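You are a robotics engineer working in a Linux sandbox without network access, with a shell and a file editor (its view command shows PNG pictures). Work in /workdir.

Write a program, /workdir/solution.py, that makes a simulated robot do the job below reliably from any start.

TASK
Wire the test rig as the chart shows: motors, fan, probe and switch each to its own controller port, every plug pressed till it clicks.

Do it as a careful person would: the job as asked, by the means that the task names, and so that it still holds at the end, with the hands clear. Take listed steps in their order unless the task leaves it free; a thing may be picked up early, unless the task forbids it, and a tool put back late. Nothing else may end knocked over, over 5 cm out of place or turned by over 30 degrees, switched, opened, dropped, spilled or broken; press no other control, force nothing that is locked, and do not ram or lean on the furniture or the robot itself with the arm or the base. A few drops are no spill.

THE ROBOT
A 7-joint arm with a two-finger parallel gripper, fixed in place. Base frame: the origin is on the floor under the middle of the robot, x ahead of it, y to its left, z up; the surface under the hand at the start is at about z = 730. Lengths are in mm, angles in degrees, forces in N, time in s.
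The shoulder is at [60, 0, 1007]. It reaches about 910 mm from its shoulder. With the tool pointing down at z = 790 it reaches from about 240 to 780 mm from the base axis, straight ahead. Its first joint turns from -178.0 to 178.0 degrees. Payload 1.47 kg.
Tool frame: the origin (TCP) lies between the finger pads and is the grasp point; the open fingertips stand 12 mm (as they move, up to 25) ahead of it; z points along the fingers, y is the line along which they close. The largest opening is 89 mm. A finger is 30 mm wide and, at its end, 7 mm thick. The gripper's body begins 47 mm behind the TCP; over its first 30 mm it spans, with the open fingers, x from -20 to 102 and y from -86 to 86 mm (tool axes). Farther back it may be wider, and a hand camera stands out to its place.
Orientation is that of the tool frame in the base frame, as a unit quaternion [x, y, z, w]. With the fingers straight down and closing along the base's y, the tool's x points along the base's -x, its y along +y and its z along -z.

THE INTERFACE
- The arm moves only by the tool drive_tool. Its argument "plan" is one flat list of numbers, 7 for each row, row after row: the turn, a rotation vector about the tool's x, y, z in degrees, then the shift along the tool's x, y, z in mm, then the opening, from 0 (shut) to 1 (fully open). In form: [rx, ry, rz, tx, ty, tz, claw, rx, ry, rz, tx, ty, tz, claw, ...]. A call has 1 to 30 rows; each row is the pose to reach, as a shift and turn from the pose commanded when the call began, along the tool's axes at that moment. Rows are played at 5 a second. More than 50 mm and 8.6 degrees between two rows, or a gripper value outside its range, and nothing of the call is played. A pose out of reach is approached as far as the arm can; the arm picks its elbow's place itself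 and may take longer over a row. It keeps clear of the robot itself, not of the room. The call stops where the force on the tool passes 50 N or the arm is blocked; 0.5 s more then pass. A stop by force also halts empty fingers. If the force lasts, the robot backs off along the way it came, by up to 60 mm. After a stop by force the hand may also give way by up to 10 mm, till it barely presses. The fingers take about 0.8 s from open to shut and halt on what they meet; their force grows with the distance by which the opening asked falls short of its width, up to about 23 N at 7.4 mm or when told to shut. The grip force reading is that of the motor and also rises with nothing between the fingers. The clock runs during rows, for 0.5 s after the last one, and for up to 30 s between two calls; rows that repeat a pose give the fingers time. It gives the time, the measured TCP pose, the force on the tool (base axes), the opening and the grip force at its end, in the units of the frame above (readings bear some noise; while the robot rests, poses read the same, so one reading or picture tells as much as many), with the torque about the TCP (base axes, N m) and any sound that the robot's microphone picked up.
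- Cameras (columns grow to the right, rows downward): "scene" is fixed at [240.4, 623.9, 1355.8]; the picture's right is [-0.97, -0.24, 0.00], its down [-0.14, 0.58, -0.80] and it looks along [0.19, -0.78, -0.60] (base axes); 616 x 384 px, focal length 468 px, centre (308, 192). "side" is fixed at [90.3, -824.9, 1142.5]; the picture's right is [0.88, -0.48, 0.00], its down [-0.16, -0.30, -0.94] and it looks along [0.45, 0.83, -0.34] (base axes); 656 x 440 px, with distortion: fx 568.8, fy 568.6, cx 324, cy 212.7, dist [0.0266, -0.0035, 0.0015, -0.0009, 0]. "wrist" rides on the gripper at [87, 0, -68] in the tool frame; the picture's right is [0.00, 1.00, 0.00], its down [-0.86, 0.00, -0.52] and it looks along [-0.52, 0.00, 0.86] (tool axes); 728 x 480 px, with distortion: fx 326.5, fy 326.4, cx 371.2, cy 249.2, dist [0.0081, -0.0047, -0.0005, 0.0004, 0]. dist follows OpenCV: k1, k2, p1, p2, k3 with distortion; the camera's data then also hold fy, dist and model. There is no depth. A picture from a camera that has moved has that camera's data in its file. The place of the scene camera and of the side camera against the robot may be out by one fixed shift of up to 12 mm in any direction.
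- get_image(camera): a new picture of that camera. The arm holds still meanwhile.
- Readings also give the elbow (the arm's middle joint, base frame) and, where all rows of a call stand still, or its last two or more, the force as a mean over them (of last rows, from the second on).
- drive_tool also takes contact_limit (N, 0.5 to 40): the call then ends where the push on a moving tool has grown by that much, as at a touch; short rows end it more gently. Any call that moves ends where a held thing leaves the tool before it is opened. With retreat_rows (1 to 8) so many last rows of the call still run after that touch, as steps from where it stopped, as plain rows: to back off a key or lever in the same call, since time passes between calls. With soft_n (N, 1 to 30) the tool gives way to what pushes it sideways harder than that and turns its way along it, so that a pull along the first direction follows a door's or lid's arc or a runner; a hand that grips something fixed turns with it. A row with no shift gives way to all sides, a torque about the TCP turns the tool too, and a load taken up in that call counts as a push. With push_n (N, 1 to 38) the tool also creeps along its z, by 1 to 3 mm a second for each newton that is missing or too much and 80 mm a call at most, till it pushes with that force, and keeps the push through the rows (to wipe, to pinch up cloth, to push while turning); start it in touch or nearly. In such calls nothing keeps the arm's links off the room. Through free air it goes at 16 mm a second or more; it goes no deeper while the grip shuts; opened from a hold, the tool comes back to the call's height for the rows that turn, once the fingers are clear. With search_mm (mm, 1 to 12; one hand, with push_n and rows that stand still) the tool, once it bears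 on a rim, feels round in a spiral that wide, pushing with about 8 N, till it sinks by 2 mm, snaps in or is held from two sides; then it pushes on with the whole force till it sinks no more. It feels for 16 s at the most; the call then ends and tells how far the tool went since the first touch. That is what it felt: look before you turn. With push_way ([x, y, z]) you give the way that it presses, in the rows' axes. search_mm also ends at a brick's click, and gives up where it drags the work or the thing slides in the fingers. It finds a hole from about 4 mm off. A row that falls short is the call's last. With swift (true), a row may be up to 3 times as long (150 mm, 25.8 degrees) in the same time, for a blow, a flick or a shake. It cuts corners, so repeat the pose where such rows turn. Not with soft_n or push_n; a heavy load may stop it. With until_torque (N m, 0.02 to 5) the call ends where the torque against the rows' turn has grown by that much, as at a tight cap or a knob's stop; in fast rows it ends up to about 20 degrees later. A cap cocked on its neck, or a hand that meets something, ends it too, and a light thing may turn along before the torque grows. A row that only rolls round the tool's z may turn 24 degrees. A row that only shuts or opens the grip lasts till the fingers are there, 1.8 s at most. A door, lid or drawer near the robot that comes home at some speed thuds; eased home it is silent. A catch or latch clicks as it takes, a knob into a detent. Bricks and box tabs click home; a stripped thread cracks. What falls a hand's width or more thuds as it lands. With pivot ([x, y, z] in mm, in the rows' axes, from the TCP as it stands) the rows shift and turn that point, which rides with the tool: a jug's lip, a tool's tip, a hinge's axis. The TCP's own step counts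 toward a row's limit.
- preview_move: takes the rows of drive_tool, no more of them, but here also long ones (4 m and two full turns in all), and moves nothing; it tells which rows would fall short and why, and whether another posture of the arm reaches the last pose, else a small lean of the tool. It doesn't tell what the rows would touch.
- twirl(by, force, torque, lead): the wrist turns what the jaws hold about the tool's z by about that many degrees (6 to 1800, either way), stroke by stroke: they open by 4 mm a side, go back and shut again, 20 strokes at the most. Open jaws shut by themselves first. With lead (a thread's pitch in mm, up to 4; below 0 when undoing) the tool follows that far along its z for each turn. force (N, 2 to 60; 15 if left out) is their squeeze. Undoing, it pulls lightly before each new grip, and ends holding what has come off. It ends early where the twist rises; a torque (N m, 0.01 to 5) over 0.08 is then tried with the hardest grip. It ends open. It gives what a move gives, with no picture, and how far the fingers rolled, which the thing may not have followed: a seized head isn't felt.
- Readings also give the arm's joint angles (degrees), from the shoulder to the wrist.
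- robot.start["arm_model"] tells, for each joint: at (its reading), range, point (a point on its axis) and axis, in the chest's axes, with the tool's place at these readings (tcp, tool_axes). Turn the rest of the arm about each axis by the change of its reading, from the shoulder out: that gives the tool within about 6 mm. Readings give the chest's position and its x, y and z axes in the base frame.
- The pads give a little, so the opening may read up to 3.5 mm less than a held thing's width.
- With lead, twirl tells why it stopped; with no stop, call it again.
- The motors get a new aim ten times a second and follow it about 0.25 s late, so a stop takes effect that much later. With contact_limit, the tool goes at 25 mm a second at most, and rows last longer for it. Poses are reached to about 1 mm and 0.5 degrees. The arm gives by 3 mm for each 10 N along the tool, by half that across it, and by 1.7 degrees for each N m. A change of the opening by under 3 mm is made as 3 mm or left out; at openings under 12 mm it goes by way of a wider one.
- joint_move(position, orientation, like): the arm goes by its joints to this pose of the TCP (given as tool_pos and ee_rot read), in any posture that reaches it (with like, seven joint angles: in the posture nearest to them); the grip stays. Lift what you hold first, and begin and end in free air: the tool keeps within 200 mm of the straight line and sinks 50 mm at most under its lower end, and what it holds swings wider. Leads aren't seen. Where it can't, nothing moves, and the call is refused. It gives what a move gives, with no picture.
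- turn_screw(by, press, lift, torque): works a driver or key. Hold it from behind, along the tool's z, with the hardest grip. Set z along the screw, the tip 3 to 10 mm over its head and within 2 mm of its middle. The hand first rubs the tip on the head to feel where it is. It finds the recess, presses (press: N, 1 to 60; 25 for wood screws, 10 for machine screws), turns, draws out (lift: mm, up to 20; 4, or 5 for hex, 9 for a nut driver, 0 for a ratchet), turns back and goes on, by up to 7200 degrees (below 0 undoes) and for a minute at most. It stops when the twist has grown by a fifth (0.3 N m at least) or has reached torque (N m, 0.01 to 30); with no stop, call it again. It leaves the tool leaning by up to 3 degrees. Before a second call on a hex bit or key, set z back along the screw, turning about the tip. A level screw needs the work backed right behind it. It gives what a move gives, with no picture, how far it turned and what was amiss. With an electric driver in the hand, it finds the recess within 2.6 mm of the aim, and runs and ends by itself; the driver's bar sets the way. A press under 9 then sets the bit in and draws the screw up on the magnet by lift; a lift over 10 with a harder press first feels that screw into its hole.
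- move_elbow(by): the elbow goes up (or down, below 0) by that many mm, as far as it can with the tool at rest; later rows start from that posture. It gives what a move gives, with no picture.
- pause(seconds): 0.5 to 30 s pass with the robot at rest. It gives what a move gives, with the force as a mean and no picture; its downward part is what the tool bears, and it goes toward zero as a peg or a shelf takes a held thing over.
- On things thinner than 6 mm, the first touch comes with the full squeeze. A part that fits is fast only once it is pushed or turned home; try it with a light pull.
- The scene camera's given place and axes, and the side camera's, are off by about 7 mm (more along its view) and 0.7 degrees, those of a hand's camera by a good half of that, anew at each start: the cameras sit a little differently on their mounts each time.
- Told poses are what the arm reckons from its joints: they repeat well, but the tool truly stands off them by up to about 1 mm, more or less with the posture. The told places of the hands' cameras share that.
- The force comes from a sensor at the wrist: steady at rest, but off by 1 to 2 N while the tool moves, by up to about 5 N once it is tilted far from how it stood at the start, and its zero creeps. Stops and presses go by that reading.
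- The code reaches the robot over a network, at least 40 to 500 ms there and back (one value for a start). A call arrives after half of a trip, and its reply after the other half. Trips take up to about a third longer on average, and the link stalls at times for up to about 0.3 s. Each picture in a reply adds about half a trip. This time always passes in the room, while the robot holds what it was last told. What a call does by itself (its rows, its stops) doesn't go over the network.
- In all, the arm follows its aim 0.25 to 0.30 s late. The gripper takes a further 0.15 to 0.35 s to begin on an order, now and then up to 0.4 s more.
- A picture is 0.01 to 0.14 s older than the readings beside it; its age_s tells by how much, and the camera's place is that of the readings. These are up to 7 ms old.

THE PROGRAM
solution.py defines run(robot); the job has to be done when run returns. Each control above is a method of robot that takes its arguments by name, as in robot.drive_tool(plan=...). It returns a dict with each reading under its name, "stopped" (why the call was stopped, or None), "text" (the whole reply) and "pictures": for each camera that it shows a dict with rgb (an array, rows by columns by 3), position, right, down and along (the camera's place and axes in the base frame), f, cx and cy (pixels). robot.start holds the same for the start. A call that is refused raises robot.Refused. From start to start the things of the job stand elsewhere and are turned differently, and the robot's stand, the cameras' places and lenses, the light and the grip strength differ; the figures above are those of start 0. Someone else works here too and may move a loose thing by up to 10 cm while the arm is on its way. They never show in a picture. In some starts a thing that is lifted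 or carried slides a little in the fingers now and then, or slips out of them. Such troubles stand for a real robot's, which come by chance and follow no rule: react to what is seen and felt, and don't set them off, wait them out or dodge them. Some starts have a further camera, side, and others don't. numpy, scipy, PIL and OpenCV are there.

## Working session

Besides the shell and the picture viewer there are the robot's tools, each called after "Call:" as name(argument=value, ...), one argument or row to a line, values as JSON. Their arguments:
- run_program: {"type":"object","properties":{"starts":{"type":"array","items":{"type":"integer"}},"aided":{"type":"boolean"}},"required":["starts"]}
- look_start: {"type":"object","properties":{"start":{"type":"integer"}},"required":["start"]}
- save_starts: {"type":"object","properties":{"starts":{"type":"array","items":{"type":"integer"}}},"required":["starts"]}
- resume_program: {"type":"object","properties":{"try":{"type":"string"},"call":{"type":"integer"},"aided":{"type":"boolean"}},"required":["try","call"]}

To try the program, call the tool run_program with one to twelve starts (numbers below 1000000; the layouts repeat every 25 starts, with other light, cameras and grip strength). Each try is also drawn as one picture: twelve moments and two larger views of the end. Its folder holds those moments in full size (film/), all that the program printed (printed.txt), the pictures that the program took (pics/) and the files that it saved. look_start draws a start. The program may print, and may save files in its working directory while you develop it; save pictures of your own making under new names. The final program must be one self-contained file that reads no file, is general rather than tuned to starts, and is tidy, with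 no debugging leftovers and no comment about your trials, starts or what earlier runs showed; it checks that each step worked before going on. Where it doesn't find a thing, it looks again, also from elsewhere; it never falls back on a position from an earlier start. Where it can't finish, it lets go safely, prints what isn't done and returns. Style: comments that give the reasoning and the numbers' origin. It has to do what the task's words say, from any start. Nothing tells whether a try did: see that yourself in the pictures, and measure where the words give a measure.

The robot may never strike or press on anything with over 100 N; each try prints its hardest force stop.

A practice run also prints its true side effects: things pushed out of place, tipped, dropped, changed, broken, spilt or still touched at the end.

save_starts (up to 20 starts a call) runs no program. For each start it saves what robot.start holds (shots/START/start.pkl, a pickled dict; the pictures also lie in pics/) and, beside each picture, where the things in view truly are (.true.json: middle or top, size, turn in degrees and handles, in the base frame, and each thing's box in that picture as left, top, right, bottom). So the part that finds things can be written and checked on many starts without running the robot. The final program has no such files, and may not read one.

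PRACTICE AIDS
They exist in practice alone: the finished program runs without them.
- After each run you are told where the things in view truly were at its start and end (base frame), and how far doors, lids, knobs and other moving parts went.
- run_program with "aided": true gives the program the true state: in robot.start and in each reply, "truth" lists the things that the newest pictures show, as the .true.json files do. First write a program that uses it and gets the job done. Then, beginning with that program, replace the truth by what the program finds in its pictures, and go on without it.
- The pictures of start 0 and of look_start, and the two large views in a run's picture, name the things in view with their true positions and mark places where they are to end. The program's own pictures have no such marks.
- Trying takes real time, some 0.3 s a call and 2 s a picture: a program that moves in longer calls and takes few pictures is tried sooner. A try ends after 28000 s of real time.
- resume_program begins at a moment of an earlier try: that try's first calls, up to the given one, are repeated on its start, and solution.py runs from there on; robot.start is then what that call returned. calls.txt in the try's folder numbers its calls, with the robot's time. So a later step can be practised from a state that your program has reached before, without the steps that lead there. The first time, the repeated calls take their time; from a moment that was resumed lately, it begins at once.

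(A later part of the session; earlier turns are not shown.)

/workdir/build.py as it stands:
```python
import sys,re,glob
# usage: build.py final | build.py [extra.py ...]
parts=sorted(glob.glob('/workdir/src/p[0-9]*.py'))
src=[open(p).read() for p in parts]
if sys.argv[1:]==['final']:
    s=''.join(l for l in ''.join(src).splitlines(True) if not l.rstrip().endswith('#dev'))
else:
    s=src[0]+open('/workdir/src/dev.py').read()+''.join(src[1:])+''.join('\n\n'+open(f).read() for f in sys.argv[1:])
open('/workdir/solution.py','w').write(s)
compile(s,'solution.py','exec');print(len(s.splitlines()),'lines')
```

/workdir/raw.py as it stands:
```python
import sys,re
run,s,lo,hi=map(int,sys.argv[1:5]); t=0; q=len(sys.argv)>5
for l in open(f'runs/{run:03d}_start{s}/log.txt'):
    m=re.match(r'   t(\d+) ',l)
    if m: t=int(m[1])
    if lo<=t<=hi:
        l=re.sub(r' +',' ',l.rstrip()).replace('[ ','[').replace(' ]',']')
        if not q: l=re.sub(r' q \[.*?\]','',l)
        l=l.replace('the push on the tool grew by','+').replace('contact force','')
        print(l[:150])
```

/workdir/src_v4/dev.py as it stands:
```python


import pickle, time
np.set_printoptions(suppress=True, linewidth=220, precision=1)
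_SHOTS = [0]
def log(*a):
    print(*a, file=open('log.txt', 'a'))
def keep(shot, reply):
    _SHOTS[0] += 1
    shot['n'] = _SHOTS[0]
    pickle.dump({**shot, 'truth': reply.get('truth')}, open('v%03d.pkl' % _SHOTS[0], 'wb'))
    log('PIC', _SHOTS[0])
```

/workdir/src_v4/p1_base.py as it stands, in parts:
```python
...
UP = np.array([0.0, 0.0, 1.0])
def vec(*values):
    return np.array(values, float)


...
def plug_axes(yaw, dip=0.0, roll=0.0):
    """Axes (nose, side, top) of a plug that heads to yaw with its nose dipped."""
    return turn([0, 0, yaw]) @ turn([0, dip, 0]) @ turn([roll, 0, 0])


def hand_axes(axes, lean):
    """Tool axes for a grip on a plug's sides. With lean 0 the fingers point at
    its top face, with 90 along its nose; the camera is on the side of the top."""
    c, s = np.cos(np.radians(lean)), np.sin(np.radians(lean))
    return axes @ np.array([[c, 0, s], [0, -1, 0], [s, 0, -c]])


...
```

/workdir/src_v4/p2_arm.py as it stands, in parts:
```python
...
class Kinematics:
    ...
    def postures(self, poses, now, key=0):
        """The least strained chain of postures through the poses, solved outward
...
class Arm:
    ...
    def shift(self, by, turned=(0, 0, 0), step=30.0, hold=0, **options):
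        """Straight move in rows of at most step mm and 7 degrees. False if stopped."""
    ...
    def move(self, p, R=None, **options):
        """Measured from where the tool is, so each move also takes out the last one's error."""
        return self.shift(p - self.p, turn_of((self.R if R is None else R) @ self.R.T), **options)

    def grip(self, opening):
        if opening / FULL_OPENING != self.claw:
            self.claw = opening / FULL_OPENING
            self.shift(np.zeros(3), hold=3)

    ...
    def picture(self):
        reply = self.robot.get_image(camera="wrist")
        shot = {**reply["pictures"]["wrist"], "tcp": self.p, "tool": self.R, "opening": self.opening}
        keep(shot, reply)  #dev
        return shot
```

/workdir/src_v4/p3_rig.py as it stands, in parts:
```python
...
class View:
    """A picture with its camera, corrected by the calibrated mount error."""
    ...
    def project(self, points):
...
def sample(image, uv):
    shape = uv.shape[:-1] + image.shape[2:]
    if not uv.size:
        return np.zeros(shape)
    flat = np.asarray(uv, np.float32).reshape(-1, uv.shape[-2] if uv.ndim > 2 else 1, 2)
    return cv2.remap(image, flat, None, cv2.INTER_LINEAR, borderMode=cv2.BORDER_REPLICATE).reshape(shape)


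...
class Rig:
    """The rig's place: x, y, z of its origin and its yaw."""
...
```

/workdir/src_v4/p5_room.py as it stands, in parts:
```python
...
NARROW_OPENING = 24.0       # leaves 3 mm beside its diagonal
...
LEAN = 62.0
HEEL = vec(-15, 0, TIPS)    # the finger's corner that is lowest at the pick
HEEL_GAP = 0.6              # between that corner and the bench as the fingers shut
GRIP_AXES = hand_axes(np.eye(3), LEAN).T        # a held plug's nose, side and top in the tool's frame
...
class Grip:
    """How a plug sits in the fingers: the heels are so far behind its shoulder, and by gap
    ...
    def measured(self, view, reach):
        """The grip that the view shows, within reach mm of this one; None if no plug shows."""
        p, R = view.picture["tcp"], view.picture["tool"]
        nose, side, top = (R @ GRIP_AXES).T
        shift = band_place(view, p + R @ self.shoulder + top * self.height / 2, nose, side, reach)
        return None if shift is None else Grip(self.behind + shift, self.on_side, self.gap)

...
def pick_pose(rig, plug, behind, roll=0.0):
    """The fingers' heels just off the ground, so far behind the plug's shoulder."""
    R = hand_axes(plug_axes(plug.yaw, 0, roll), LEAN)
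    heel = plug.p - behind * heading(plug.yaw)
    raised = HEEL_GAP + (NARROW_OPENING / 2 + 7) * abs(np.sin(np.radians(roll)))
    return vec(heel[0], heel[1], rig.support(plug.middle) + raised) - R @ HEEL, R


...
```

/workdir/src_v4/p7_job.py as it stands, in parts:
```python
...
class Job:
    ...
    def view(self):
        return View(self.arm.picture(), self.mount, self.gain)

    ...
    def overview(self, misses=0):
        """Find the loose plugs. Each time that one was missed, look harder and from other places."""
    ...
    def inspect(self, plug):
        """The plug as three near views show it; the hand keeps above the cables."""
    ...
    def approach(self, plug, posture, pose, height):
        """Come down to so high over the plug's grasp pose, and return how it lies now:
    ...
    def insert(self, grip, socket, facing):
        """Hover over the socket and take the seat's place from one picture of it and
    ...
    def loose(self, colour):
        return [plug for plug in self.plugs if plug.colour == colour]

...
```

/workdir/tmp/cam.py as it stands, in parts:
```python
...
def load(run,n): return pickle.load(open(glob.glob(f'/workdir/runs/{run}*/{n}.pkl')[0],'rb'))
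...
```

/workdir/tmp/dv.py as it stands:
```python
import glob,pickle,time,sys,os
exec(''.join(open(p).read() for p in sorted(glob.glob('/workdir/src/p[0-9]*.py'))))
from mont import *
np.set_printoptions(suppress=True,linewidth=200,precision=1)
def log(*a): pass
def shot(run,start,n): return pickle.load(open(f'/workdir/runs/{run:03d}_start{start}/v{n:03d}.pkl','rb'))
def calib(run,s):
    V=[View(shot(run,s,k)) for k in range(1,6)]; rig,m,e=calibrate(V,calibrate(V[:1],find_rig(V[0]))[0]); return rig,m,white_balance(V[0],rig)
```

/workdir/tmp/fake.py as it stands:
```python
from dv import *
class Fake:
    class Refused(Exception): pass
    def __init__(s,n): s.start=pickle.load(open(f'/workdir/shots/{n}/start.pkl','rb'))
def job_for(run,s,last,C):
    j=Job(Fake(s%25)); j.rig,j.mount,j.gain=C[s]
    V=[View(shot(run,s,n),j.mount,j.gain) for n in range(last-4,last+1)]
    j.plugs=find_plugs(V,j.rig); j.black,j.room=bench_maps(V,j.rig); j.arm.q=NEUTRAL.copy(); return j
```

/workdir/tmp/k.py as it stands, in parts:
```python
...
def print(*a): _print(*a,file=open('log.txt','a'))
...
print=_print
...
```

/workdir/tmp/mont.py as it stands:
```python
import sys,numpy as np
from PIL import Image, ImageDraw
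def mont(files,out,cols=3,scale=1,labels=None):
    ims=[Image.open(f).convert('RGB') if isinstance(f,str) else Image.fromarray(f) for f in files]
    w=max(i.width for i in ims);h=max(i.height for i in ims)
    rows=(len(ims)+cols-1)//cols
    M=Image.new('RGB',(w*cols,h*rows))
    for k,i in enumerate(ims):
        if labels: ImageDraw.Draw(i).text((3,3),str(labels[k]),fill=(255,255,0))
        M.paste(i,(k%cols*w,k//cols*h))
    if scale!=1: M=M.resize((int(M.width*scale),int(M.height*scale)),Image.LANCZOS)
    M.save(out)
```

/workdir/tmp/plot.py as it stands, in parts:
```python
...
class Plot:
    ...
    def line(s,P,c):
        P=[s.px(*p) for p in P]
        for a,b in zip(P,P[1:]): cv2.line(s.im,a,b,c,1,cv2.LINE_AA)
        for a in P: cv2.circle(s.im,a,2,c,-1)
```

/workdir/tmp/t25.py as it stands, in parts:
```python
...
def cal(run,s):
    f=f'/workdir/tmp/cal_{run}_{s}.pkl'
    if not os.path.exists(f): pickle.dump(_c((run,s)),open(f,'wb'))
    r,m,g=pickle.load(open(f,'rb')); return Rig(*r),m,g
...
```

```bash
cd /workdir && python - <<'E'
import pickle,sys
sys.path.insert(0,'tmp')
s=pickle.load(open('shots/11/start.pkl','rb'))
open('res.py','w').write('''
MODEL = %r
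def resumed(robot, rig, mount, gain, filled=()):
    robot.start.setdefault("arm_model", MODEL)
    job = Job(robot); job.rig, job.mount, job.gain, job.filled = Rig(*rig), vec(*mount), vec(*gain), list(filled)
    return job
''' % (s['arm_model'],))
E
cd tmp; python -c "
from t25 import *
r,m,g=cal(23,36); print(list(np.r_[r.origin,r.yaw].round(3)),list(m.round(3)),list(g.round(3)))" | sed 's/np.float[0-9]*//g' > c.txt; cat c.txt; cd ..
cat > x.py <<E
CAL = "$(cat tmp/c.txt)".replace("] [", "],[")
E
cat >> x.py <<'E'
def trial(job, plug, lean, roll, high, behind=13.5, dest=None):
    arm = job.arm
    plug = job.inspect(plug)
    pick = pick_pose(job.rig, plug, behind)
    chain = job.kinematics.postures([(pick[0] + 110 * UP, pick[1]), pick], arm.q, key=1)[0]
    plug = job.approach(plug, chain[0], lambda f: pick_pose(job.rig, f, behind), 18)
    p, R = pick_pose(job.rig, plug, behind)
    arm.move(p + 6 * UP, R, step=5); arm.move(p - 4 * UP, R, step=1.5, contact_limit=3); ground = arm.p[2]
    arm.shift((HEEL_GAP + high) * UP)
    if lean or roll:
        heel = p + R @ HEEL
        arm.grip(NARROW_OPENING)
        R2 = hand_axes(plug_axes(plug.yaw, lean, roll), LEAN)
        arm.move(heel + (19 * abs(np.sin(np.radians(roll))) + (0 if roll else high) - 0.7) * UP - R2 @ HEEL, R2, step=3, hold=1)
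    arm.grip(0); print("shut", arm.opening, round(arm.p[2] - ground, 1))
    if lean or roll:
        arm.move(p + 10 * UP, R, step=3, hold=1)
    v = job.view(); print("pic", v.picture["n"], arm.opening)
    free = arm.force[2]; out = []
    for _ in range(14):
        if arm.p[2] < ground + HEEL_GAP or arm.force[2] - free > 34: break
        arm.move(vec(*p[:2], arm.p[2] - 1.8), R, hold=1); out.append("%.1f/%.0f/%.1f" % (arm.p[2] - ground, arm.force[2] - free, arm.opening))
    print(*out)
    arm.shift((0.2 * (arm.force[2] - free) + 1) * UP, hold=1)
    v = job.view(); g = Grip(behind, False).measured(v, 12); print("pic", v.picture["n"], arm.opening, "z", round(arm.p[2] - ground, 1), g and g.behind)
    return plug, g
def run(robot):
    job = resumed(robot, *eval(CAL)); arm = job.arm
    job.overview(); print(job.plugs)
    blue = min(job.loose("blue"), key=lambda p: p.p[1])
    plug, g = trial(job, blue, 0, 0, 5.0)
    arm.grip(24); arm.shift(110 * UP)
    other = max(job.loose("blue"), key=lambda p: p.p[1])
    for lean, roll, high in ((16, 0, 3), (0, 22, 0), (0, 0, 3)):
        other, g = trial(job, other, lean, roll, high)
        arm.grip(24); arm.shift(110 * UP)
E
python build.py res.py x.py
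```

```text
[(498.619), (34.961), (730.0), (0.023)] [(4.284), (-1.727), (5.653), (-0.1), (-0.022), (-0.007)] [(0.975), (0.995), (1.032)]
1855 lines
```

Call:
resume_program(
  try="023_start36",
  call=60,
)

```text
start 36: the program ran to its end; ended at 350 s after 140 calls; force stops 0; side effects: none; picture: runs/024_start36/film.png
truly, at the start (base frame, mm): black motor lead middle [572.0, 252.0, 732.0]; motor lead plug middle [469.0, 300.0, 735.0], turned -103.0 degrees; motor lead plug middle [459.0, 257.0, 735.0], turned -103.0 degrees; red fan lead middle [353.0, -65.0, 732.0]; fan lead plug middle [344.0, 146.0, 735.0], turned -175.0 degrees; fan lead plug middle [356.0, -276.0, 735.0], turned 2.0 degrees; black motor lead middle [304.0, 66.0, 732.0]; motor lead plug middle [287.0, 278.0, 735.0], turned -175.0 degrees; motor lead plug middle [327.0, -145.0, 735.0], turned 8.0 degrees; blue probe lead middle [420.0, 19.0, 732.0]; probe lead plug middle [420.0, 231.0, 735.0], turned -180.0 degrees; probe lead plug middle [420.0, -192.0, 735.0], turned 0.0 degrees; black motor lead middle [706.0, -201.0, 732.0]; motor lead plug middle [603.0, -168.0, 735.0], turned -95.0 degrees; motor lead plug middle [599.0, -211.0, 735.0], turned -95.0 degrees; yellow switch lead middle [329.0, -19.0, 735.0]
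truly, at the end (base frame, mm): black motor lead middle [572.0, 252.0, 732.0]; motor lead plug middle [469.0, 300.0, 735.0], turned -103.0 degrees; motor lead plug middle [459.0, 257.0, 735.0], turned -103.0 degrees; red fan lead middle [353.0, -65.0, 732.0]; fan lead plug middle [344.0, 146.0, 735.0], turned -175.0 degrees; fan lead plug middle [356.0, -276.0, 735.0], turned 2.0 degrees; black motor lead middle [304.0, 66.0, 732.0]; motor lead plug middle [287.0, 278.0, 735.0], turned -175.0 degrees; motor lead plug middle [327.0, -145.0, 735.0], turned 8.0 degrees; blue probe lead middle [414.0, 21.0, 735.0]; probe lead plug middle [410.0, 232.0, 736.0], turned -180.0 degrees; probe lead plug middle [415.0, -186.0, 737.0], turned -15.0 degrees; black motor lead middle [706.0, -201.0, 732.0]; motor lead plug middle [603.0, -168.0, 735.0], turned -95.0 degrees; motor lead plug middle [599.0, -211.0, 735.0], turned -95.0 degrees; yellow switch lead middle [329.0, -19.0, 735.0]
[<black [ 327.1 -145.3  733.9] y-83 d1 r1 s0.89>, <black [470.1 299.6 733.6] y167 d-1 r1 s1.00>, <yellow [ 389.7 -221.9  734.6] y-68 d5 r0 s0.92>, <black [ 600.2 -211.5  736.9] y175 d2 r0 s0.99>, <black [460.  256.7 733.8] y167 d-0 r-0 s1.00>, <black [ 604.7 -168.7  735.7] y173 d3 r8 s0.94>, <yellow [305.5 188.9 734.3] y90 d-0 r1 s0.84>, <red [ 356.9 -277.   734. ] y-89 d2 r0 s1.00>, <black [287.2 277.1 733.8] y96 d2 r-0 s1.00>, <red [344.4 145.6 733.5] y95 d1 r-0 s1.00>, <blue [422.1 228.5 734.2] y87 d2 r-1 s1.00>, <blue [ 417.4 -189.5  736.7] y-101 d22 r1 s0.92>]
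shut 13.9 5.2
pic 11 13.9
4.8/2/13.9 4.7/8/13.9 3.5/9/13.9 1.4/10/13.9 0.1/15/13.9
pic 12 13.9 z 0.2 14.0
shut 13.9 6.5
pic 18 13.9
9.3/0/13.9 7.0/0/13.9 5.2/0/13.9 3.6/1/13.9 3.3/5/13.9 3.5/7/13.9 3.4/13/13.9 3.2/17/13.9 3.2/19/13.9 1.5/22/13.9 0.6/22/13.9
pic 19 13.9 z 1.0 12.100000000000001
shut 0.0 11.4
pic 25 0.0
9.1/3/0.0 9.1/8/0.0 9.2/10/0.0 9.1/14/0.0 8.9/18/0.0 8.8/22/0.0 8.9/23/0.0 8.8/27/0.0 8.9/32/0.0 8.8/36/0.0
pic 26 0.0 z 4.9 None
shut 13.9 4.1
pic 32 13.9
3.8/4/13.9 3.6/8/13.9 3.5/12/13.9 3.4/17/13.9 2.7/19/13.9 2.6/20/13.9 1.3/21/13.9 0.2/24/13.9
pic 33 13.9 z 0.8 13.0
```

```bash
cd /workdir/tmp && cat > cr.py <<'E'
import sys,pickle,cv2,numpy as np
from mont import mont
L=[]
for a in sys.argv[1:]:
    r,s,n=map(int,a.split(':'))
    im=pickle.load(open(f'/workdir/runs/{r:03d}_start{s}/v{n:03d}.pkl','rb'))['rgb'][275:400,325:410]
    im=cv2.resize((255*(im/255.)**.6).astype(np.uint8),None,fx=3,fy=3,interpolation=cv2.INTER_CUBIC); cv2.putText(im,a,(5,20),0,.7,(255,0,255),2); L.append(im)
mont(L,'/workdir/tmp/a.png',cols=min(6,len(L)))
E
python cr.py 23:36:17 24:36:11 24:36:12 24:36:18 24:36:19 24:36:33 23:36:18 23:28:81 23:28:82 23:26:101 23:26:102 23:30:18 && echo ok
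```

```text
ok
```

View /workdir/tmp/a.png

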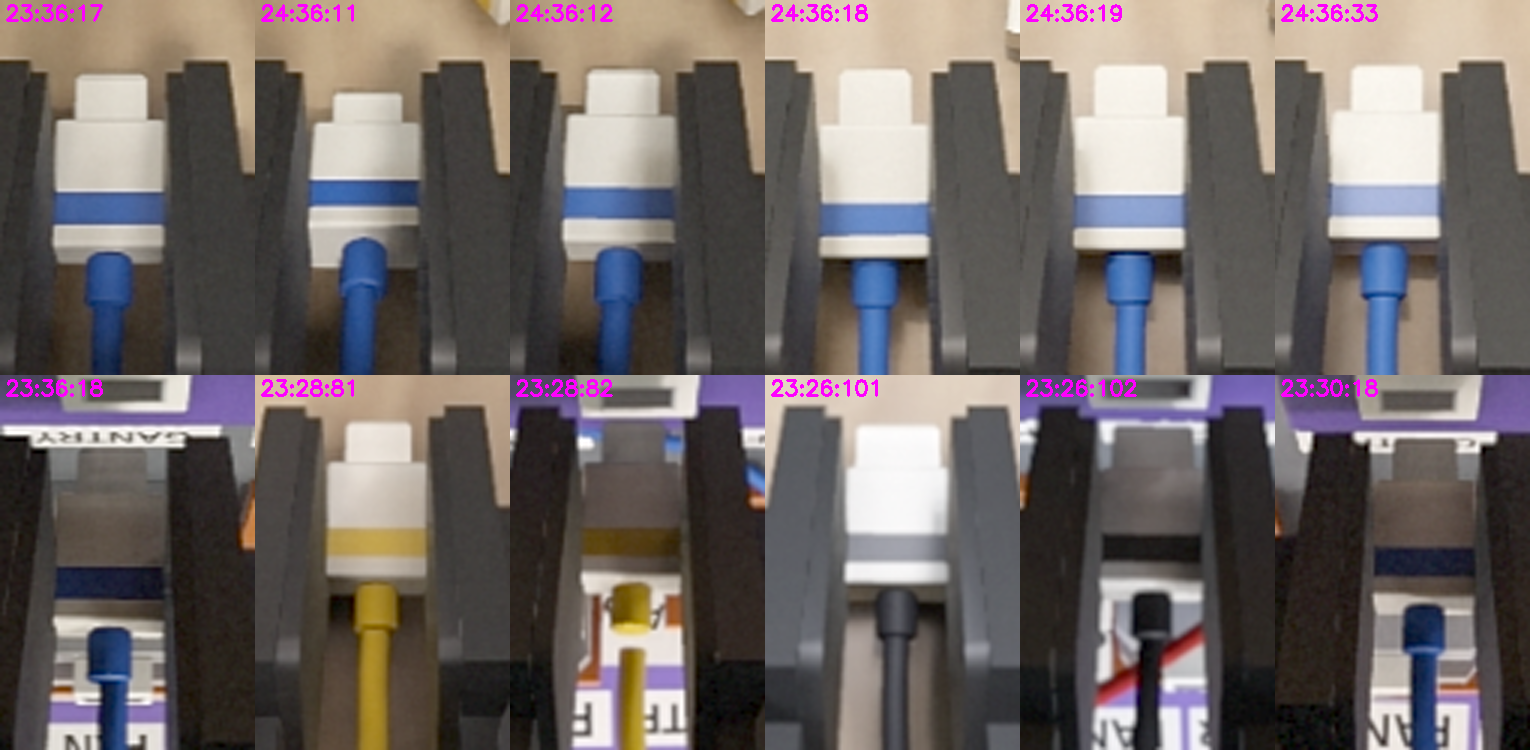

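```bash
cd /workdir/tmp && cat > t54.py <<'E'
from cases import *
def pairs(run,s):
    L=open(f'/workdir/runs/{run:03d}_start{s}/log.txt').read().splitlines(); out=[]; g=None
    for i,l in enumerate(L):
        if l.startswith('PIC '): pic=int(l[4:])
        if l.startswith('PICK'): best=13.5 if '(0,' in l else 11.5
        if l.startswith('  grip early'): w=l.split(); g=Grip(best,float(w[-1])<12,float(w[-3])); first=True
        if l.startswith('   band'):
            sh,m=map(float,l.split()[1:3]); out.append((run,s,pic,first,g.behind,g.on_side,g.gap,sh,m))
            if m>.7 and first: g=Grip(g.behind+sh,g.on_side,g.gap)
            first=False
    return out
if __name__=='__main__':
    A=[c for run,S in ((21,range(13,25)),(23,range(26,38))) for s in S for c in pairs(run,s)]
    D=[]
    for c in A:
        run,s,pic,first,b,side,gap,sh,m=c; rig,mt,gn=cal(run,s); v=View(shot(run,s,pic),mt,gn); g=Grip(b,side,gap)
        p,R=v.picture['tcp'],v.picture['tool']; nose,sd,top=(R@GRIP_AXES).T
        along=np.arange(-32,20,.1); face=p+R@g.shoulder+top*g.height/2
        pts=face+along[:,None,None]*nose+np.arange(-7,7.01,.5)[:,None]*sd
        D.append((c,sample(v.rgb,v.project(pts)).astype(np.float16)))
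    pickle.dump(D,open('bands.pkl','wb'))
    H=[c for c in A if not c[3]]; print(len(H),np.percentile([c[7] for c in H],[1,5,25,50,75,95,99]))
    print([(c[0],c[1],c[2],c[7],c[8]) for c in H if abs(c[7])>1.4 or c[8]<.8])
    print([(c[0],c[1],c[2],c[7],c[8]) for c in A if c[3] and (abs(c[7])>2.5 or c[8]<.8)])
E
python t54.py
```

```text
223 [-2.5 -0.9 -0.4  0.   0.4  1.   1.3]
[(21, 15, 199, 1.9, 0.98), (21, 17, 357, 3.0, 0.96), (21, 24, 74, -1.7, 0.89), (23, 27, 42, -0.5, 0.79), (23, 27, 364, -0.4, 0.79), (23, 28, 82, -4.1, 0.99), (23, 36, 18, -5.2, 0.93), (23, 36, 121, -2.7, 0.94)]
[(21, 15, 34, -5.7, 0.66), (21, 15, 152, 2.7, 0.97), (21, 15, 153, -6.4, 0.98), (21, 16, 271, -2.9, 0.98), (21, 16, 272, -4.8, 0.98), (21, 16, 273, -5.7, 0.98), (23, 26, 29, 3.5, 0.98), (23, 26, 30, 6.9, 0.98), (23, 26, 148, 4.3, 0.89), (23, 26, 163, 3.5, 0.94), (23, 26, 179, 2.9, 0.96), (23, 26, 196, 3.6, 0.94), (23, 28, 93, 3.1, 0.93), (23, 28, 131, 3.0, 0.95), (23, 28, 247, 3.1, 0.98), (23, 28, 248, 2.8, 0.99), (23, 31, 124, 3.1, 0.97), (23, 31, 152, 4.1, 0.9), (23, 33, 105, -4.5, 0.98), (23, 37, 114, 3.3, 0.96), (23, 37, 219, 7.0, 0.97)]
```

```bash
cd /workdir/tmp && cat > t55.py <<'E'
from cases import *
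D=pickle.load(open('bands.pkl','rb')); L=[]
for c,im in D:
    if (not c[3] and (abs(c[7])>1.4 or c[8]<.8)) or (c[3] and (abs(c[7])>4.2 or c[8]<.8)):
        a=(255*(im.astype(np.float32)/255)**.6).astype(np.uint8)[::-1]; a=cv2.resize(a,(145,520),interpolation=cv2.INTER_LINEAR)
        for e in (-9.5,-13.5): y=int(520-(e+c[7]+32)*10); cv2.line(a,(0,y),(15,y),(255,0,255),2)
        cv2.putText(a,'%d:%d:%d'%c[:3],(2,14),0,.5,(255,0,255),1); cv2.putText(a,'%s %.1f %.2f'%('P' if c[3] else 'H',c[7],c[8]),(2,30),0,.5,(255,0,255),1); L.append(a)
mont(L,'a.png',cols=8); print(len(L))
E
python t55.py
```

```text
16
```

View /workdir/tmp/a.png

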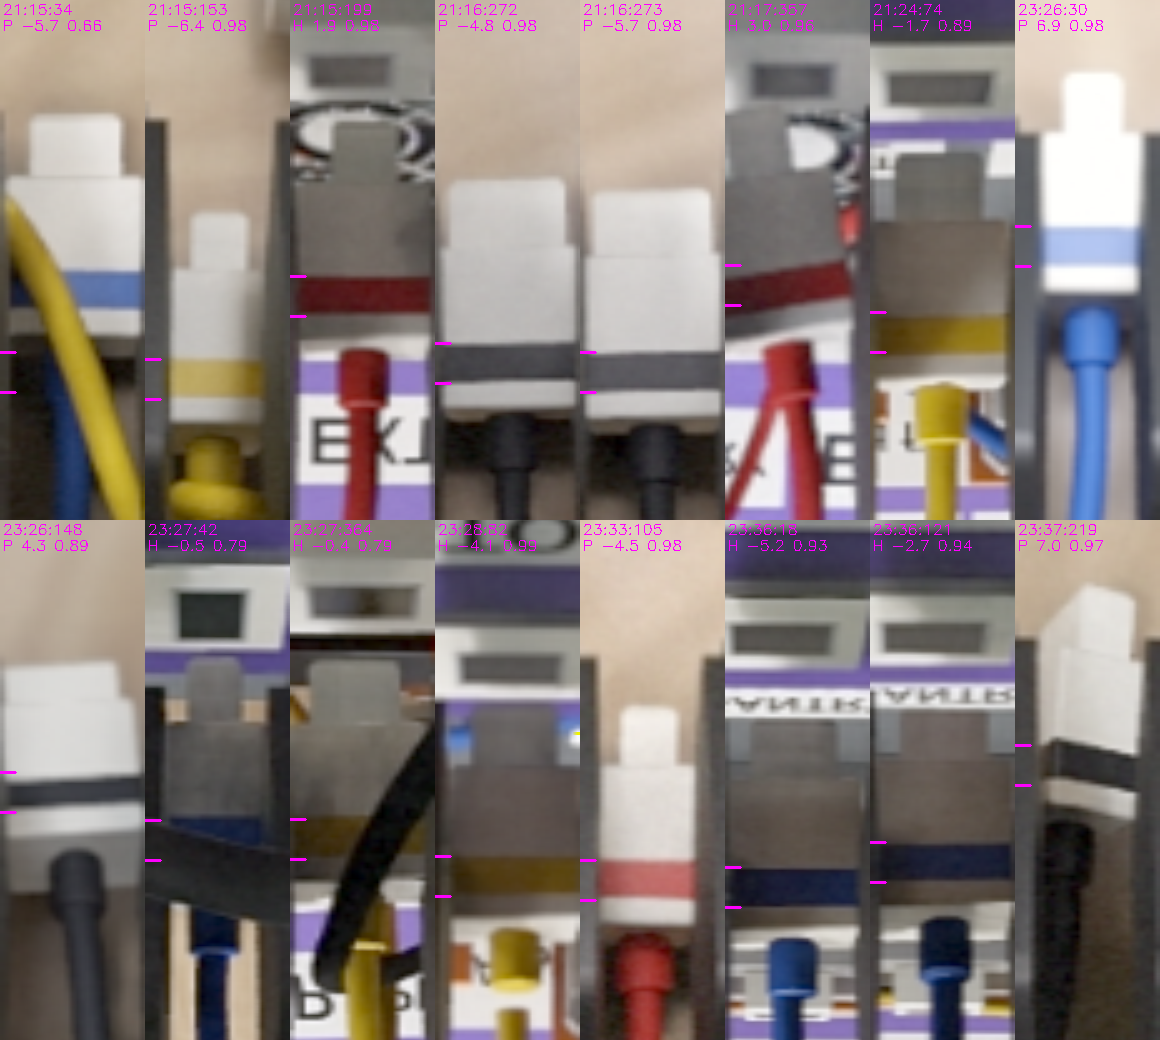

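```bash
cd /workdir/tmp && python - <<'E'
from cases import *
D=pickle.load(open('bands.pkl','rb')); o=[]
for c,_ in D:
    if c[3]: continue
    sh=shot(*c[:3]); d=(sh['position']-sh['tcp'])@sh['tool']; s0=shot(c[0],c[1],1); d0=(s0['position']-s0['tcp'])@s0['tool']
    o.append((c[7],*(sh['tool']@(d-d0)),c[0],c[1],c[2],sh.get('age_s',-1)))
o=np.array(o); n=np.linalg.norm(o[:,1:4],axis=1); print(np.percentile(n,[25,50,75,90,99]))
np.set_printoptions(precision=2); print(o[np.argsort(-n)[:8]]); print(np.corrcoef(o[:,0],o[:,3])[0,1],np.corrcoef(o[:,0],o[:,1])[0,1]); print(sh.keys())
E
cd ..; grep -n "get_image" e*.py lib0.py | head -5; grep -B3 -A2 "^PIC 18$" runs/023_start36/log.txt | cut -c1-140;  grep -B3 -A2 "^PIC 82$" runs/023_start28/log.txt | cut -c1-140; grep -B3 -A4 "^PIC 102$" runs/023_start26/log.txt | cut -c1-140
```

```text
[0.8 1.  1.2 1.4 1.8]
[[ -5.2    3.4   -1.14   2.41  23.    36.    18.     0.03]
 [ -4.1    1.88  -1.1    1.73  23.    28.    82.     0.13]
 [ -2.7    0.99  -1.24   0.88  23.    36.   121.     0.02]
 [ -0.5    0.3    1.66   0.42  21.    23.    96.     0.04]
 [  0.3   -0.02   1.58  -0.55  21.    14.    18.     0.1 ]
 [ -0.3    0.46   1.57  -0.32  21.    17.    54.     0.02]
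 [  0.9    0.65   1.45   0.39  21.    24.   288.     0.11]
 [  1.    -0.98  -1.13  -0.51  21.    19.    36.     0.04]]
-0.47748663430285204 -0.32766937565771365
dict_keys(['position', 'right', 'down', 'along', 'f', 'cx', 'cy', 'fy', 'dist', 'model', 'age_s', 'rgb', 'tcp', 'tool', 'opening', 'n', 'truth'])
e9.py:12:    r = robot.get_image(camera="wrist")
lib0.py:34:        r=s.r.get_image(camera=cam); c=r['pictures'][cam]
   t89 [477.8 -45.3 873.2] F [-0.2 -0.3 -0.3] op 13.9 q [-56 -18  57 154  62  15 126]  
   t91 [478.6 -44.3 843.3] F [ 0.1 -0.4  0.1] op 13.9 q [-54  -7  58 154  69   3 118]  
   t93 [475.6 -44.7 810.2] F [-2.2  0.3 -2.2] op 13.9 q [-58   8  65 150  83 -10 100]  
PIC 18
   band -5.2 0.93
   t97 [477.2 -45.4 874.9] F [-0.4 -0.2  0.2] op 13.9 q [-46 -16  46 155  55  12 131]  
   t612 [476.9 -63.5 873.2] F [-1.  -0.7  0.6] op 14.0 q [-61 -19  59 154  66  17 120]  
   t614 [478.2 -64.2 843.3] F [-0.9 -0.3  1. ] op 14.0 q [-61  -8  61 153  69   6 114]  
   t616 [476.4 -63.  810.7] F [-1.  -0.3 -1.2] op 14.0 q [-62   9  65 149  86  -8  93]  
PIC 82
   band -4.1 0.99
   t620 [476.3 -63.5 874.8] F [-0.7 -0.8  1.1] op 14.0 q [-51 -16  49 155  59  14 125]  
   t825 [578.5 -47.6 873.2] F [-0.2  0.3  0.1] op 14.1 q [  90  -50  -93  132  -83   41 -132]  
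   t826 [577.4 -47.2 843.3] F [-0.1  0.   0. ] op 14.1 q [  93  -51  -99  132  -89   39 -128]  
   t829 [577.9 -47.9 811.9] F [-0.3  0.1  0. ] op 14.1 q [  97  -53 -104  132  -96   37 -123]  
PIC 102
   band -0.4 0.96
   rig offset [-0.25, -0.77, 0.3] 281 411
   t830 [577.2 -51.9 807.9] F [0.  0.1 0.1] op 14.1 q [  97  -53 -105  131  -96   37 -124]  
   t831 [578.  -51.6 807.8] F [-0.1  0.1 -0.3] op 14.1 q [  96  -54 -105  131  -96   36 -124]  
```

```bash
cd /workdir && grep -h "  insertion" runs/021_start*/log.txt runs/023_start*/log.txt | sort | uniq -c | sort -rn | head -24; python - <<'E'
import re,glob,numpy as np
R=[]
for f in sorted(glob.glob('runs/023_start*/log.txt')+glob.glob('runs/021_start*/log.txt')):
    cur=None
    for l in open(f):
        if l.startswith('   rig offset'): cur=dict(t=[],p=[],f=f[5:16],off=eval(l[14:l.index(']')+1]))
        if cur is None: continue
        m=re.match(r'  touch (\(.*?\)) depth (\S+) push (\S+)',l)
        if m: cur['t'].append((eval(m[1]),float(m[2]),float(m[3]))); cur['p']=[]
        m=re.match(r'   press \[(.*?)\] depth (\S+) push (\S+) (.*)',l)
        if m: cur['p'].append((float(m[2]),float(m[3])))
        if l.startswith('  insertion'): cur['ok']='True' in l; R.append(cur); cur=None
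G=[r for r in R if r['ok'] and len(r['t'])==2]
P=lambda a:np.percentile(a,[0,2,10,50,90,98,100]).round(1)
print(len(R),len(G),'rim',P([r['t'][0][1] for r in G]),'gain',P([r['t'][1][1]-r['t'][0][1] for r in G]))
print('maxF',P([max([p[1] for p in r['p'][:-1]] or [0]) for r in G]))
print('depth-rim at last before click',P([r['p'][-2][0]-r['t'][0][1] for r in G if len(r['p'])>1]))
for r in G[:14]: print(r['t'][0][1],r['t'][1][1],r['p'])
for r in R:
    if r['ok'] and len(r['t'])>2: print(r['f'],r['off'],[(t[0],t[1]) for t in r['t']])
E
```

```text
    169   insertion True (0, 0) 1
     19   insertion True (-1.5, 0) 1
      8   insertion True (1.5, 0) 1
      5   insertion True (-3, 0) 1
      5   insertion False (-1.5, 0) 1
      2   insertion False (1.5, 0) 3
      2   insertion False (0, 0) 0
      1   insertion True (3, 0) 1
      1   insertion True (-4.5, 0) 1
      1   insertion True (-3, 0) 2
      1   insertion False (3, 0) 3
      1   insertion False (1.5, 0) 2
      1   insertion False (1.5, 0) 1
      1   insertion False (0, -1.3) 3
      1   insertion False (-6, 0) 1
      1   insertion False (-1.5, -1.3) 2
219 168 rim [-1.7 -0.4 -0.2  0.3  0.8  1.2  1.9] gain [0.6 0.6 0.8 1.1 1.4 1.6 3.3]
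maxF [ 9.8 11.8 12.5 14.  15.4 17.6 19.7]
depth-rim at last before click [0.9 3.  3.3 3.6 4.  4.9 6.1]
0.1 1.5 [(1.7, 8.4), (1.9, 12.6), (3.8, 13.6), (7.2, 9.5)]
-0.3 0.5 [(0.7, 9.9), (0.9, 13.6), (3.1, 13.1), (3.5, 16.4), (6.9, 12.8)]
0.8 2.3 [(2.3, 12.5), (4.4, 12.7), (7.9, 8.0)]
-0.1 0.8 [(0.9, 8.6), (1.2, 12.1), (2.7, 11.0), (3.5, 12.1), (3.6, 15.5), (5.0, 9.6), (7.2, 15.5)]
0.2 1.6 [(2.8, 10.2), (3.8, 13.4), (7.4, 8.7)]
-0.0 1.1 [(2.6, 9.8), (3.3, 12.5), (6.9, 8.1)]
0.0 0.9 [(1.4, 8.8), (2.6, 10.3), (3.0, 12.5), (3.5, 14.8), (3.7, 16.4), (7.3, 13.6)]
0.6 1.8 [(2.3, 12.0), (3.6, 12.1), (7.6, 7.6)]
-0.0 0.8 [(1.3, 10.5), (2.8, 10.1), (3.3, 12.3), (6.9, 8.9)]
0.5 1.4 [(2.6, 9.2), (3.4, 11.5), (3.9, 14.7), (7.5, 11.6)]
0.5 1.6 [(2.0, 11.8), (3.7, 12.2), (4.2, 14.5), (7.3, 11.9)]
-0.2 1.0 [(1.9, 9.8), (2.9, 11.5), (3.5, 13.8), (6.3, 12.6)]
0.2 1.4 [(2.6, 9.6), (3.3, 12.6), (3.8, 15.2), (7.1, 11.5)]
0.4 1.7 [(2.0, 8.6), (3.1, 10.2), (3.8, 12.4), (4.2, 14.1), (7.7, 11.2)]
021_start14 [-0.83, 0.91, -0.34] [((0, 3.2), 0.4), ((0, 0), 0.6), ((-1.5, 0), 1.8)]
021_start15 [-0.53, -0.31, 0.81] [((0, 3.2), 0.3), ((0, 0), 0.8), ((-1.5, 0), 0.7), ((1.5, 0), 0.5), ((-3, 0), 1.4)]
021_start17 [-0.03, 0.54, -0.38] [((0, 3.2), 1.4), ((0, 0), 0.3), ((-1.5, 0), -0.0), ((1.5, 0), 2.5)]
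021_start18 [-1.16, -0.39, 0.46] [((0, 3.2), 1.0), ((0, 0), 1.2), ((-1.5, 0), 2.3)]
021_start18 [-0.84, -0.01, 0.37] [((0, 3.2), 1.2), ((0, 0), 0.6), ((-1.5, 0), 2.3)]
021_start20 [-0.13, 0.05, -0.33] [((0, 3.2), 0.3), ((0, 0), 0.6), ((-1.5, 0), -0.4), ((1.5, 0), 0.4), ((-3, 0), 1.4)]
021_start20 [-0.62, -0.3, 0.32] [((0, 3.2), 0.6), ((0, 0), 0.7), ((-1.5, 0), 1.3)]
021_start20 [-0.53, -0.31, 0.44] [((0, 3.2), 1.2), ((0, 0), 1.6), ((-1.5, 0), 1.7), ((1.5, 0), 2.5)]
021_start21 [1.13, 0.73, -0.27] [((0, 3.2), 0.6), ((0, 0), 0.7), ((-1.5, 0), 1.9)]
021_start21 [1.18, 0.95, -0.47] [((0, 3.2), -0.0), ((0, 0), 0.3), ((-1.5, 0), 0.6)]
021_start21 [0.91, 0.58, -1.06] [((0, 3.2), 0.5), ((0, 0), 0.6), ((-1.5, 0), 1.6)]
021_start22 [-0.03, -0.17, 0.07] [((0, 3.2), 1.0), ((0, 0), 0.7), ((-1.5, 0), 1.0), ((1.5, 0), 1.3), ((-3, 0), 2.0)]
021_start23 [0.94, 0.43, 0.45] [((0, 3.2), 1.1), ((0, 0), 1.1), ((-1.5, 0), 2.2)]
021_start24 [-1.11, -0.57, 1.19] [((0, 3.2), 0.5), ((0, 0), 0.9), ((-1.5, 0), 1.5)]
021_start24 [-0.15, 0.43, 0.53] [((0, 3.2), 0.2), ((0, 0), 0.3), ((-1.5, 0), 0.4), ((1.5, 0), 0.3), ((-3, 0), 1.2)]
023_start26 [-0.3, -0.68, -0.76] [((0, 3.2), -0.3), ((0, 0), -0.2), ((-1.5, 0), 0.6)]
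023_start26 [-0.24, -0.27, 0.15] [((0, 3.2), -2.2), ((0, 3.2), -2.0), ((0, 3.2), 0.1), ((0, 0), 1.2)]
023_start26 [0.13, -0.41, -0.44] [((0, 3.2), -0.2), ((0, 0), 0.4), ((-1.5, 0), -0.1), ((1.5, 0), 1.4)]
023_start27 [-0.03, -0.38, 0.11] [((0, 3.2), -0.3), ((0, 0), -0.1), ((-1.5, 0), 1.0)]
023_start28 [0.16, 0.13, 0.21] [((0, 3.2), 0.7), ((0, 0), 0.7), ((-1.5, 0), 0.6), ((1.5, 0), 0.5), ((-3, 0), 1.7)]
023_start29 [0.03, -0.38, -0.05] [((0, 3.2), -0.2), ((0, 0), 0.4), ((-1.5, 0), -0.0), ((1.5, 0), 1.1)]
023_start29 [-0.41, -0.26, 0.23] [((0, 3.2), 0.8), ((0, 0), 0.9), ((-1.5, 0), 1.9)]
023_start29 [0.04, -0.32, 0.06] [((0, 3.2), 0.9), ((0, 0), 1.3), ((-1.5, 0), 1.0), ((1.5, 0), 1.3), ((-3, 0), 0.9), ((0, 1.3), 1.5), ((0, -1.3), 0.9), ((3, 0), 2.3)]
023_start30 [0.46, 0.55, 0.12] [((0, 3.2), 0.4), ((0, 0), 0.6), ((-1.5, 0), 0.9), ((1.5, 0), 1.8)]
023_start31 [0.17, -0.26, 0.06] [((0, 3.2), -1.2), ((0, 0), -0.8), ((-1.5, 0), -0.5), ((0, 3.2), -0.8), ((1.5, 0), -0.5), ((-3, 0), 0.5)]
023_start31 [0.05, -0.24, -0.33] [((0, 3.2), -0.0), ((0, 0), 0.3), ((-1.5, 0), 1.0)]
023_start31 [-0.67, 0.02, -0.17] [((0, 3.2), 0.4), ((0, 0), 0.8), ((-1.5, 0), 2.2)]
023_start31 [-0.49, -0.1, 0.26] [((0, 3.2), 1.1), ((0, 0), 1.6), ((-1.5, 0), 1.4), ((1.5, 0), 2.3)]
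023_start32 [0.01, -0.54, -0.27] [((0, 3.2), 1.0), ((0, 0), 0.9), ((-1.5, 0), 1.1), ((1.5, 0), 1.1), ((-3, 0), 1.1), ((0, 1.3), 1.0), ((0, -1.3), 1.1), ((3, 0), 1.0), ((-4.5, 0), 2.1)]
023_start32 [-0.4, -0.36, 0.23] [((0, 3.2), 0.5), ((0, 0), 0.6), ((-1.5, 0), 1.2)]
023_start33 [-0.73, 0.08, -0.53] [((0, 3.2), 0.1), ((0, 0), 0.3), ((-1.5, 0), 1.8)]
023_start34 [0.01, 0.07, 0.11] [((0, 3.2), 0.3), ((0, 0), 0.4), ((-1.5, 0), 1.4)]
023_start34 [-0.18, 0.3, -0.05] [((0, 3.2), 0.3), ((0, 0), 0.8), ((-1.5, 0), 1.1)]
023_start35 [-0.48, -0.39, 0.67] [((0, 3.2), -0.5), ((0, 0), 0.1), ((-1.5, 0), 1.3)]
023_start35 [-0.7, 0.77, 0.25] [((0, 3.2), 0.6), ((0, 0), 0.6), ((-1.5, 0), 0.9), ((1.5, 0), 1.4)]
023_start37 [-0.32, 0.38, 0.16] [((0, 3.2), -0.3), ((0, 0), -0.0), ((-1.5, 0), -0.2), ((1.5, 0), 1.0)]
```

```bash
cd /workdir && python raw.py 23 26 936 975 | grep -v "^ press" | cut -c1-100; python raw.py 23 31 672 700 | grep -v "^ press"| cut -c1-100; grep -c REGRIP runs/023_start*/log.txt | tr '\n' ' '
```

```text
 t936 [579.1 -49.7 803.1] F [0. 0.3 0.2] op 14.1
 t937 [578.5 -48.8 803.1] F [-1.5 0.2 2.6] op 14.1
 t938 [578.4 -48.9 802.1] F [-2.4 1. 4.5] op 14.1
 t939 [578.6 -48.9 801.8] F [-3.1 1.6 6.1] op 14.1
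 touch (-1.5, 1.3) depth 3.3 push 6.1
 t940 [578.5 -49.2 801.9] F [-5.3 0.8 10.] op 14.1
 t941 [578.7 -49.1 800.] F [-6.1 1.9 11.6] op 14.1
 t942 [579.2 -49.1 799.5] F [-7.1 1.6 14.6] op 14.1
 t944 [579.2 -49.1 799.4] F [-6.2 1.9 15.7] op 14.1
 t945 [579.9 -49. 798.8] F [-7.5 1.1 19.5] op 14.1
 t946 [580.3 -49.2 798.5] F [-6.5 1.9 21.9] op 14.1
 t947 [580.4 -49.2 798.4] F [-4.2 2.9 24.5] op 14.1
 t948 [580.2 -49.4 797.9] F [-2.8 3.2 25.7] op 14.1
 t949 [580.3 -49.3 797.9] F [-1.3 2.4 28.4] op 14.1
 REGRIP
 t950 [580.4 -49.4 798.] F [5.5 4.7 12.7] op 14.1
 t952 [580.2 -49.5 798.] F [-0.2 0. 0.7] op 16.0
 t953 [579.5 -50.7 797.7] F [4.1 3.7 6.5] op 16.3
 t955 [578.9 -49.9 797.7] F [1.5 2.8 7.4] op 14.4
 t957 [576.8 -53.4 805.1] F [0. 0.2 0.] op 14.4
 t958 [579.9 -49.6 811.5] F [-0.2 0.2 -0.1] op 14.4
 t959 [577. -50.9 810.3] F [0.1 0.2 0.1] op 14.4
 t960 [577.4 -52.2 810.3] F [-0.1 0.2 0.1] op 14.4
 t961 [577.4 -52.2 810.4] F [0. 0.2 0.1] op 14.4
 t962 [577.8 -51. 809.] F [-0.2 0.2 0.] op 14.4
 t964 [577.7 -51.1 807.8] F [-0.2 0. 0.2] op 14.4
 t965 [577.8 -51.1 806.8] F [-0.1 0.2 0.] op 14.4
 t966 [576.9 -52.1 804.4] F [0. 0.1 0.1] op 14.4
 t967 [577.7 -51.9 803.4] F [-0.4 0.3 0.] op 14.4
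 t968 [577. -50.9 802.5] F [-0.8 0.2 0.6] op 14.4
 t969 [577.3 -51. 802.] F [-2.2 -0.5 4.7] op 14.4
 t970 [577.1 -51.1 802.1] F [-3.2 0.5 6.5] op 14.4
 touch (0, 3.2) depth 6.0 push 6.5
 t972 [578.4 -52.1 807.7] F [-0.2 0.2 0.6] op 14.1
 t973 [577.4 -51.7 810.8] F [-0.3 0.3 -0.3] op 14.1
 insertion False (-1.5, -1.3) 2
 t672 [579.6 19.5 801.6] F [-4.4 -1. 18.] op 14.0
 t673 [579.8 19.2 800.] F [-2.3 -1.6 17.8] op 14.0
 t674 [579.7 19.5 799.8] F [-0.7 -1.5 19.5] op 14.0
 t675 [579.7 19.4 799.8] F [0.7 -2. 22.5] op 14.0
 t677 [579.6 19.5 799.7] F [1.6 -2.5 25.9] op 14.0
 REGRIP
 t678 [579.7 19.4 799.8] F [7.2 -0.2 10.9] op 14.0
 t681 [579.7 19.5 800.5] F [-0.2 1.8 0.8] op 16.0
 t682 [576.3 19.8 799.7] F [2.6 0.5 6.1] op 16.0
 t684 [575.9 20.2 799.7] F [2.3 1.5 6.3] op 14.0
 t686 [575.6 20.4 799.3] F [-5.2 0.6 13.5] op 14.0
 t687 [575.8 20.2 799.1] F [-9.2 0.4 19.3] op 14.4
 t689 [576.3 19.6 800.] F [-4.1 2.3 -5.1] op 14.0
 t690 [581.8 18.9 816.] F [-0.3 0.9 -0.8] op 14.0
 t692 [576.6 17.1 811.5] F [0. 1.4 -0.7] op 14.0
 t693 [577.5 16.2 811.8] F [0.1 1.2 -0.8] op 14.0
 t694 [575.9 16.4 811.7] F [0. 1.1 -0.6] op 14.0
 t696 [577.4 16. 810.4] F [-0.2 1.1 -0.6] op 14.0
 t697 [576. 16.6 808.7] F [-0.3 1.1 -0.5] op 14.0
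 t698 [576.8 16.7 807.6] F [-0.1 1.4 -0.8] op 14.0
 t700 [577. 16.7 806.4] F [0. 1.1 -0.7] op 14.0
runs/023_start26/log.txt:2 runs/023_start27/log.txt:0 runs/023_start28/log.txt:0 runs/023_start29/log.txt:0 runs/023_start30/log.txt:0 runs/023_start31/log.txt:1 runs/023_start32/log.txt:0 runs/023_start33/log.txt:0 runs/023_start34/log.txt:0 runs/023_start35/log.txt:0 runs/023_start36/log.txt:0 runs/023_start37/log.txt:1 
```

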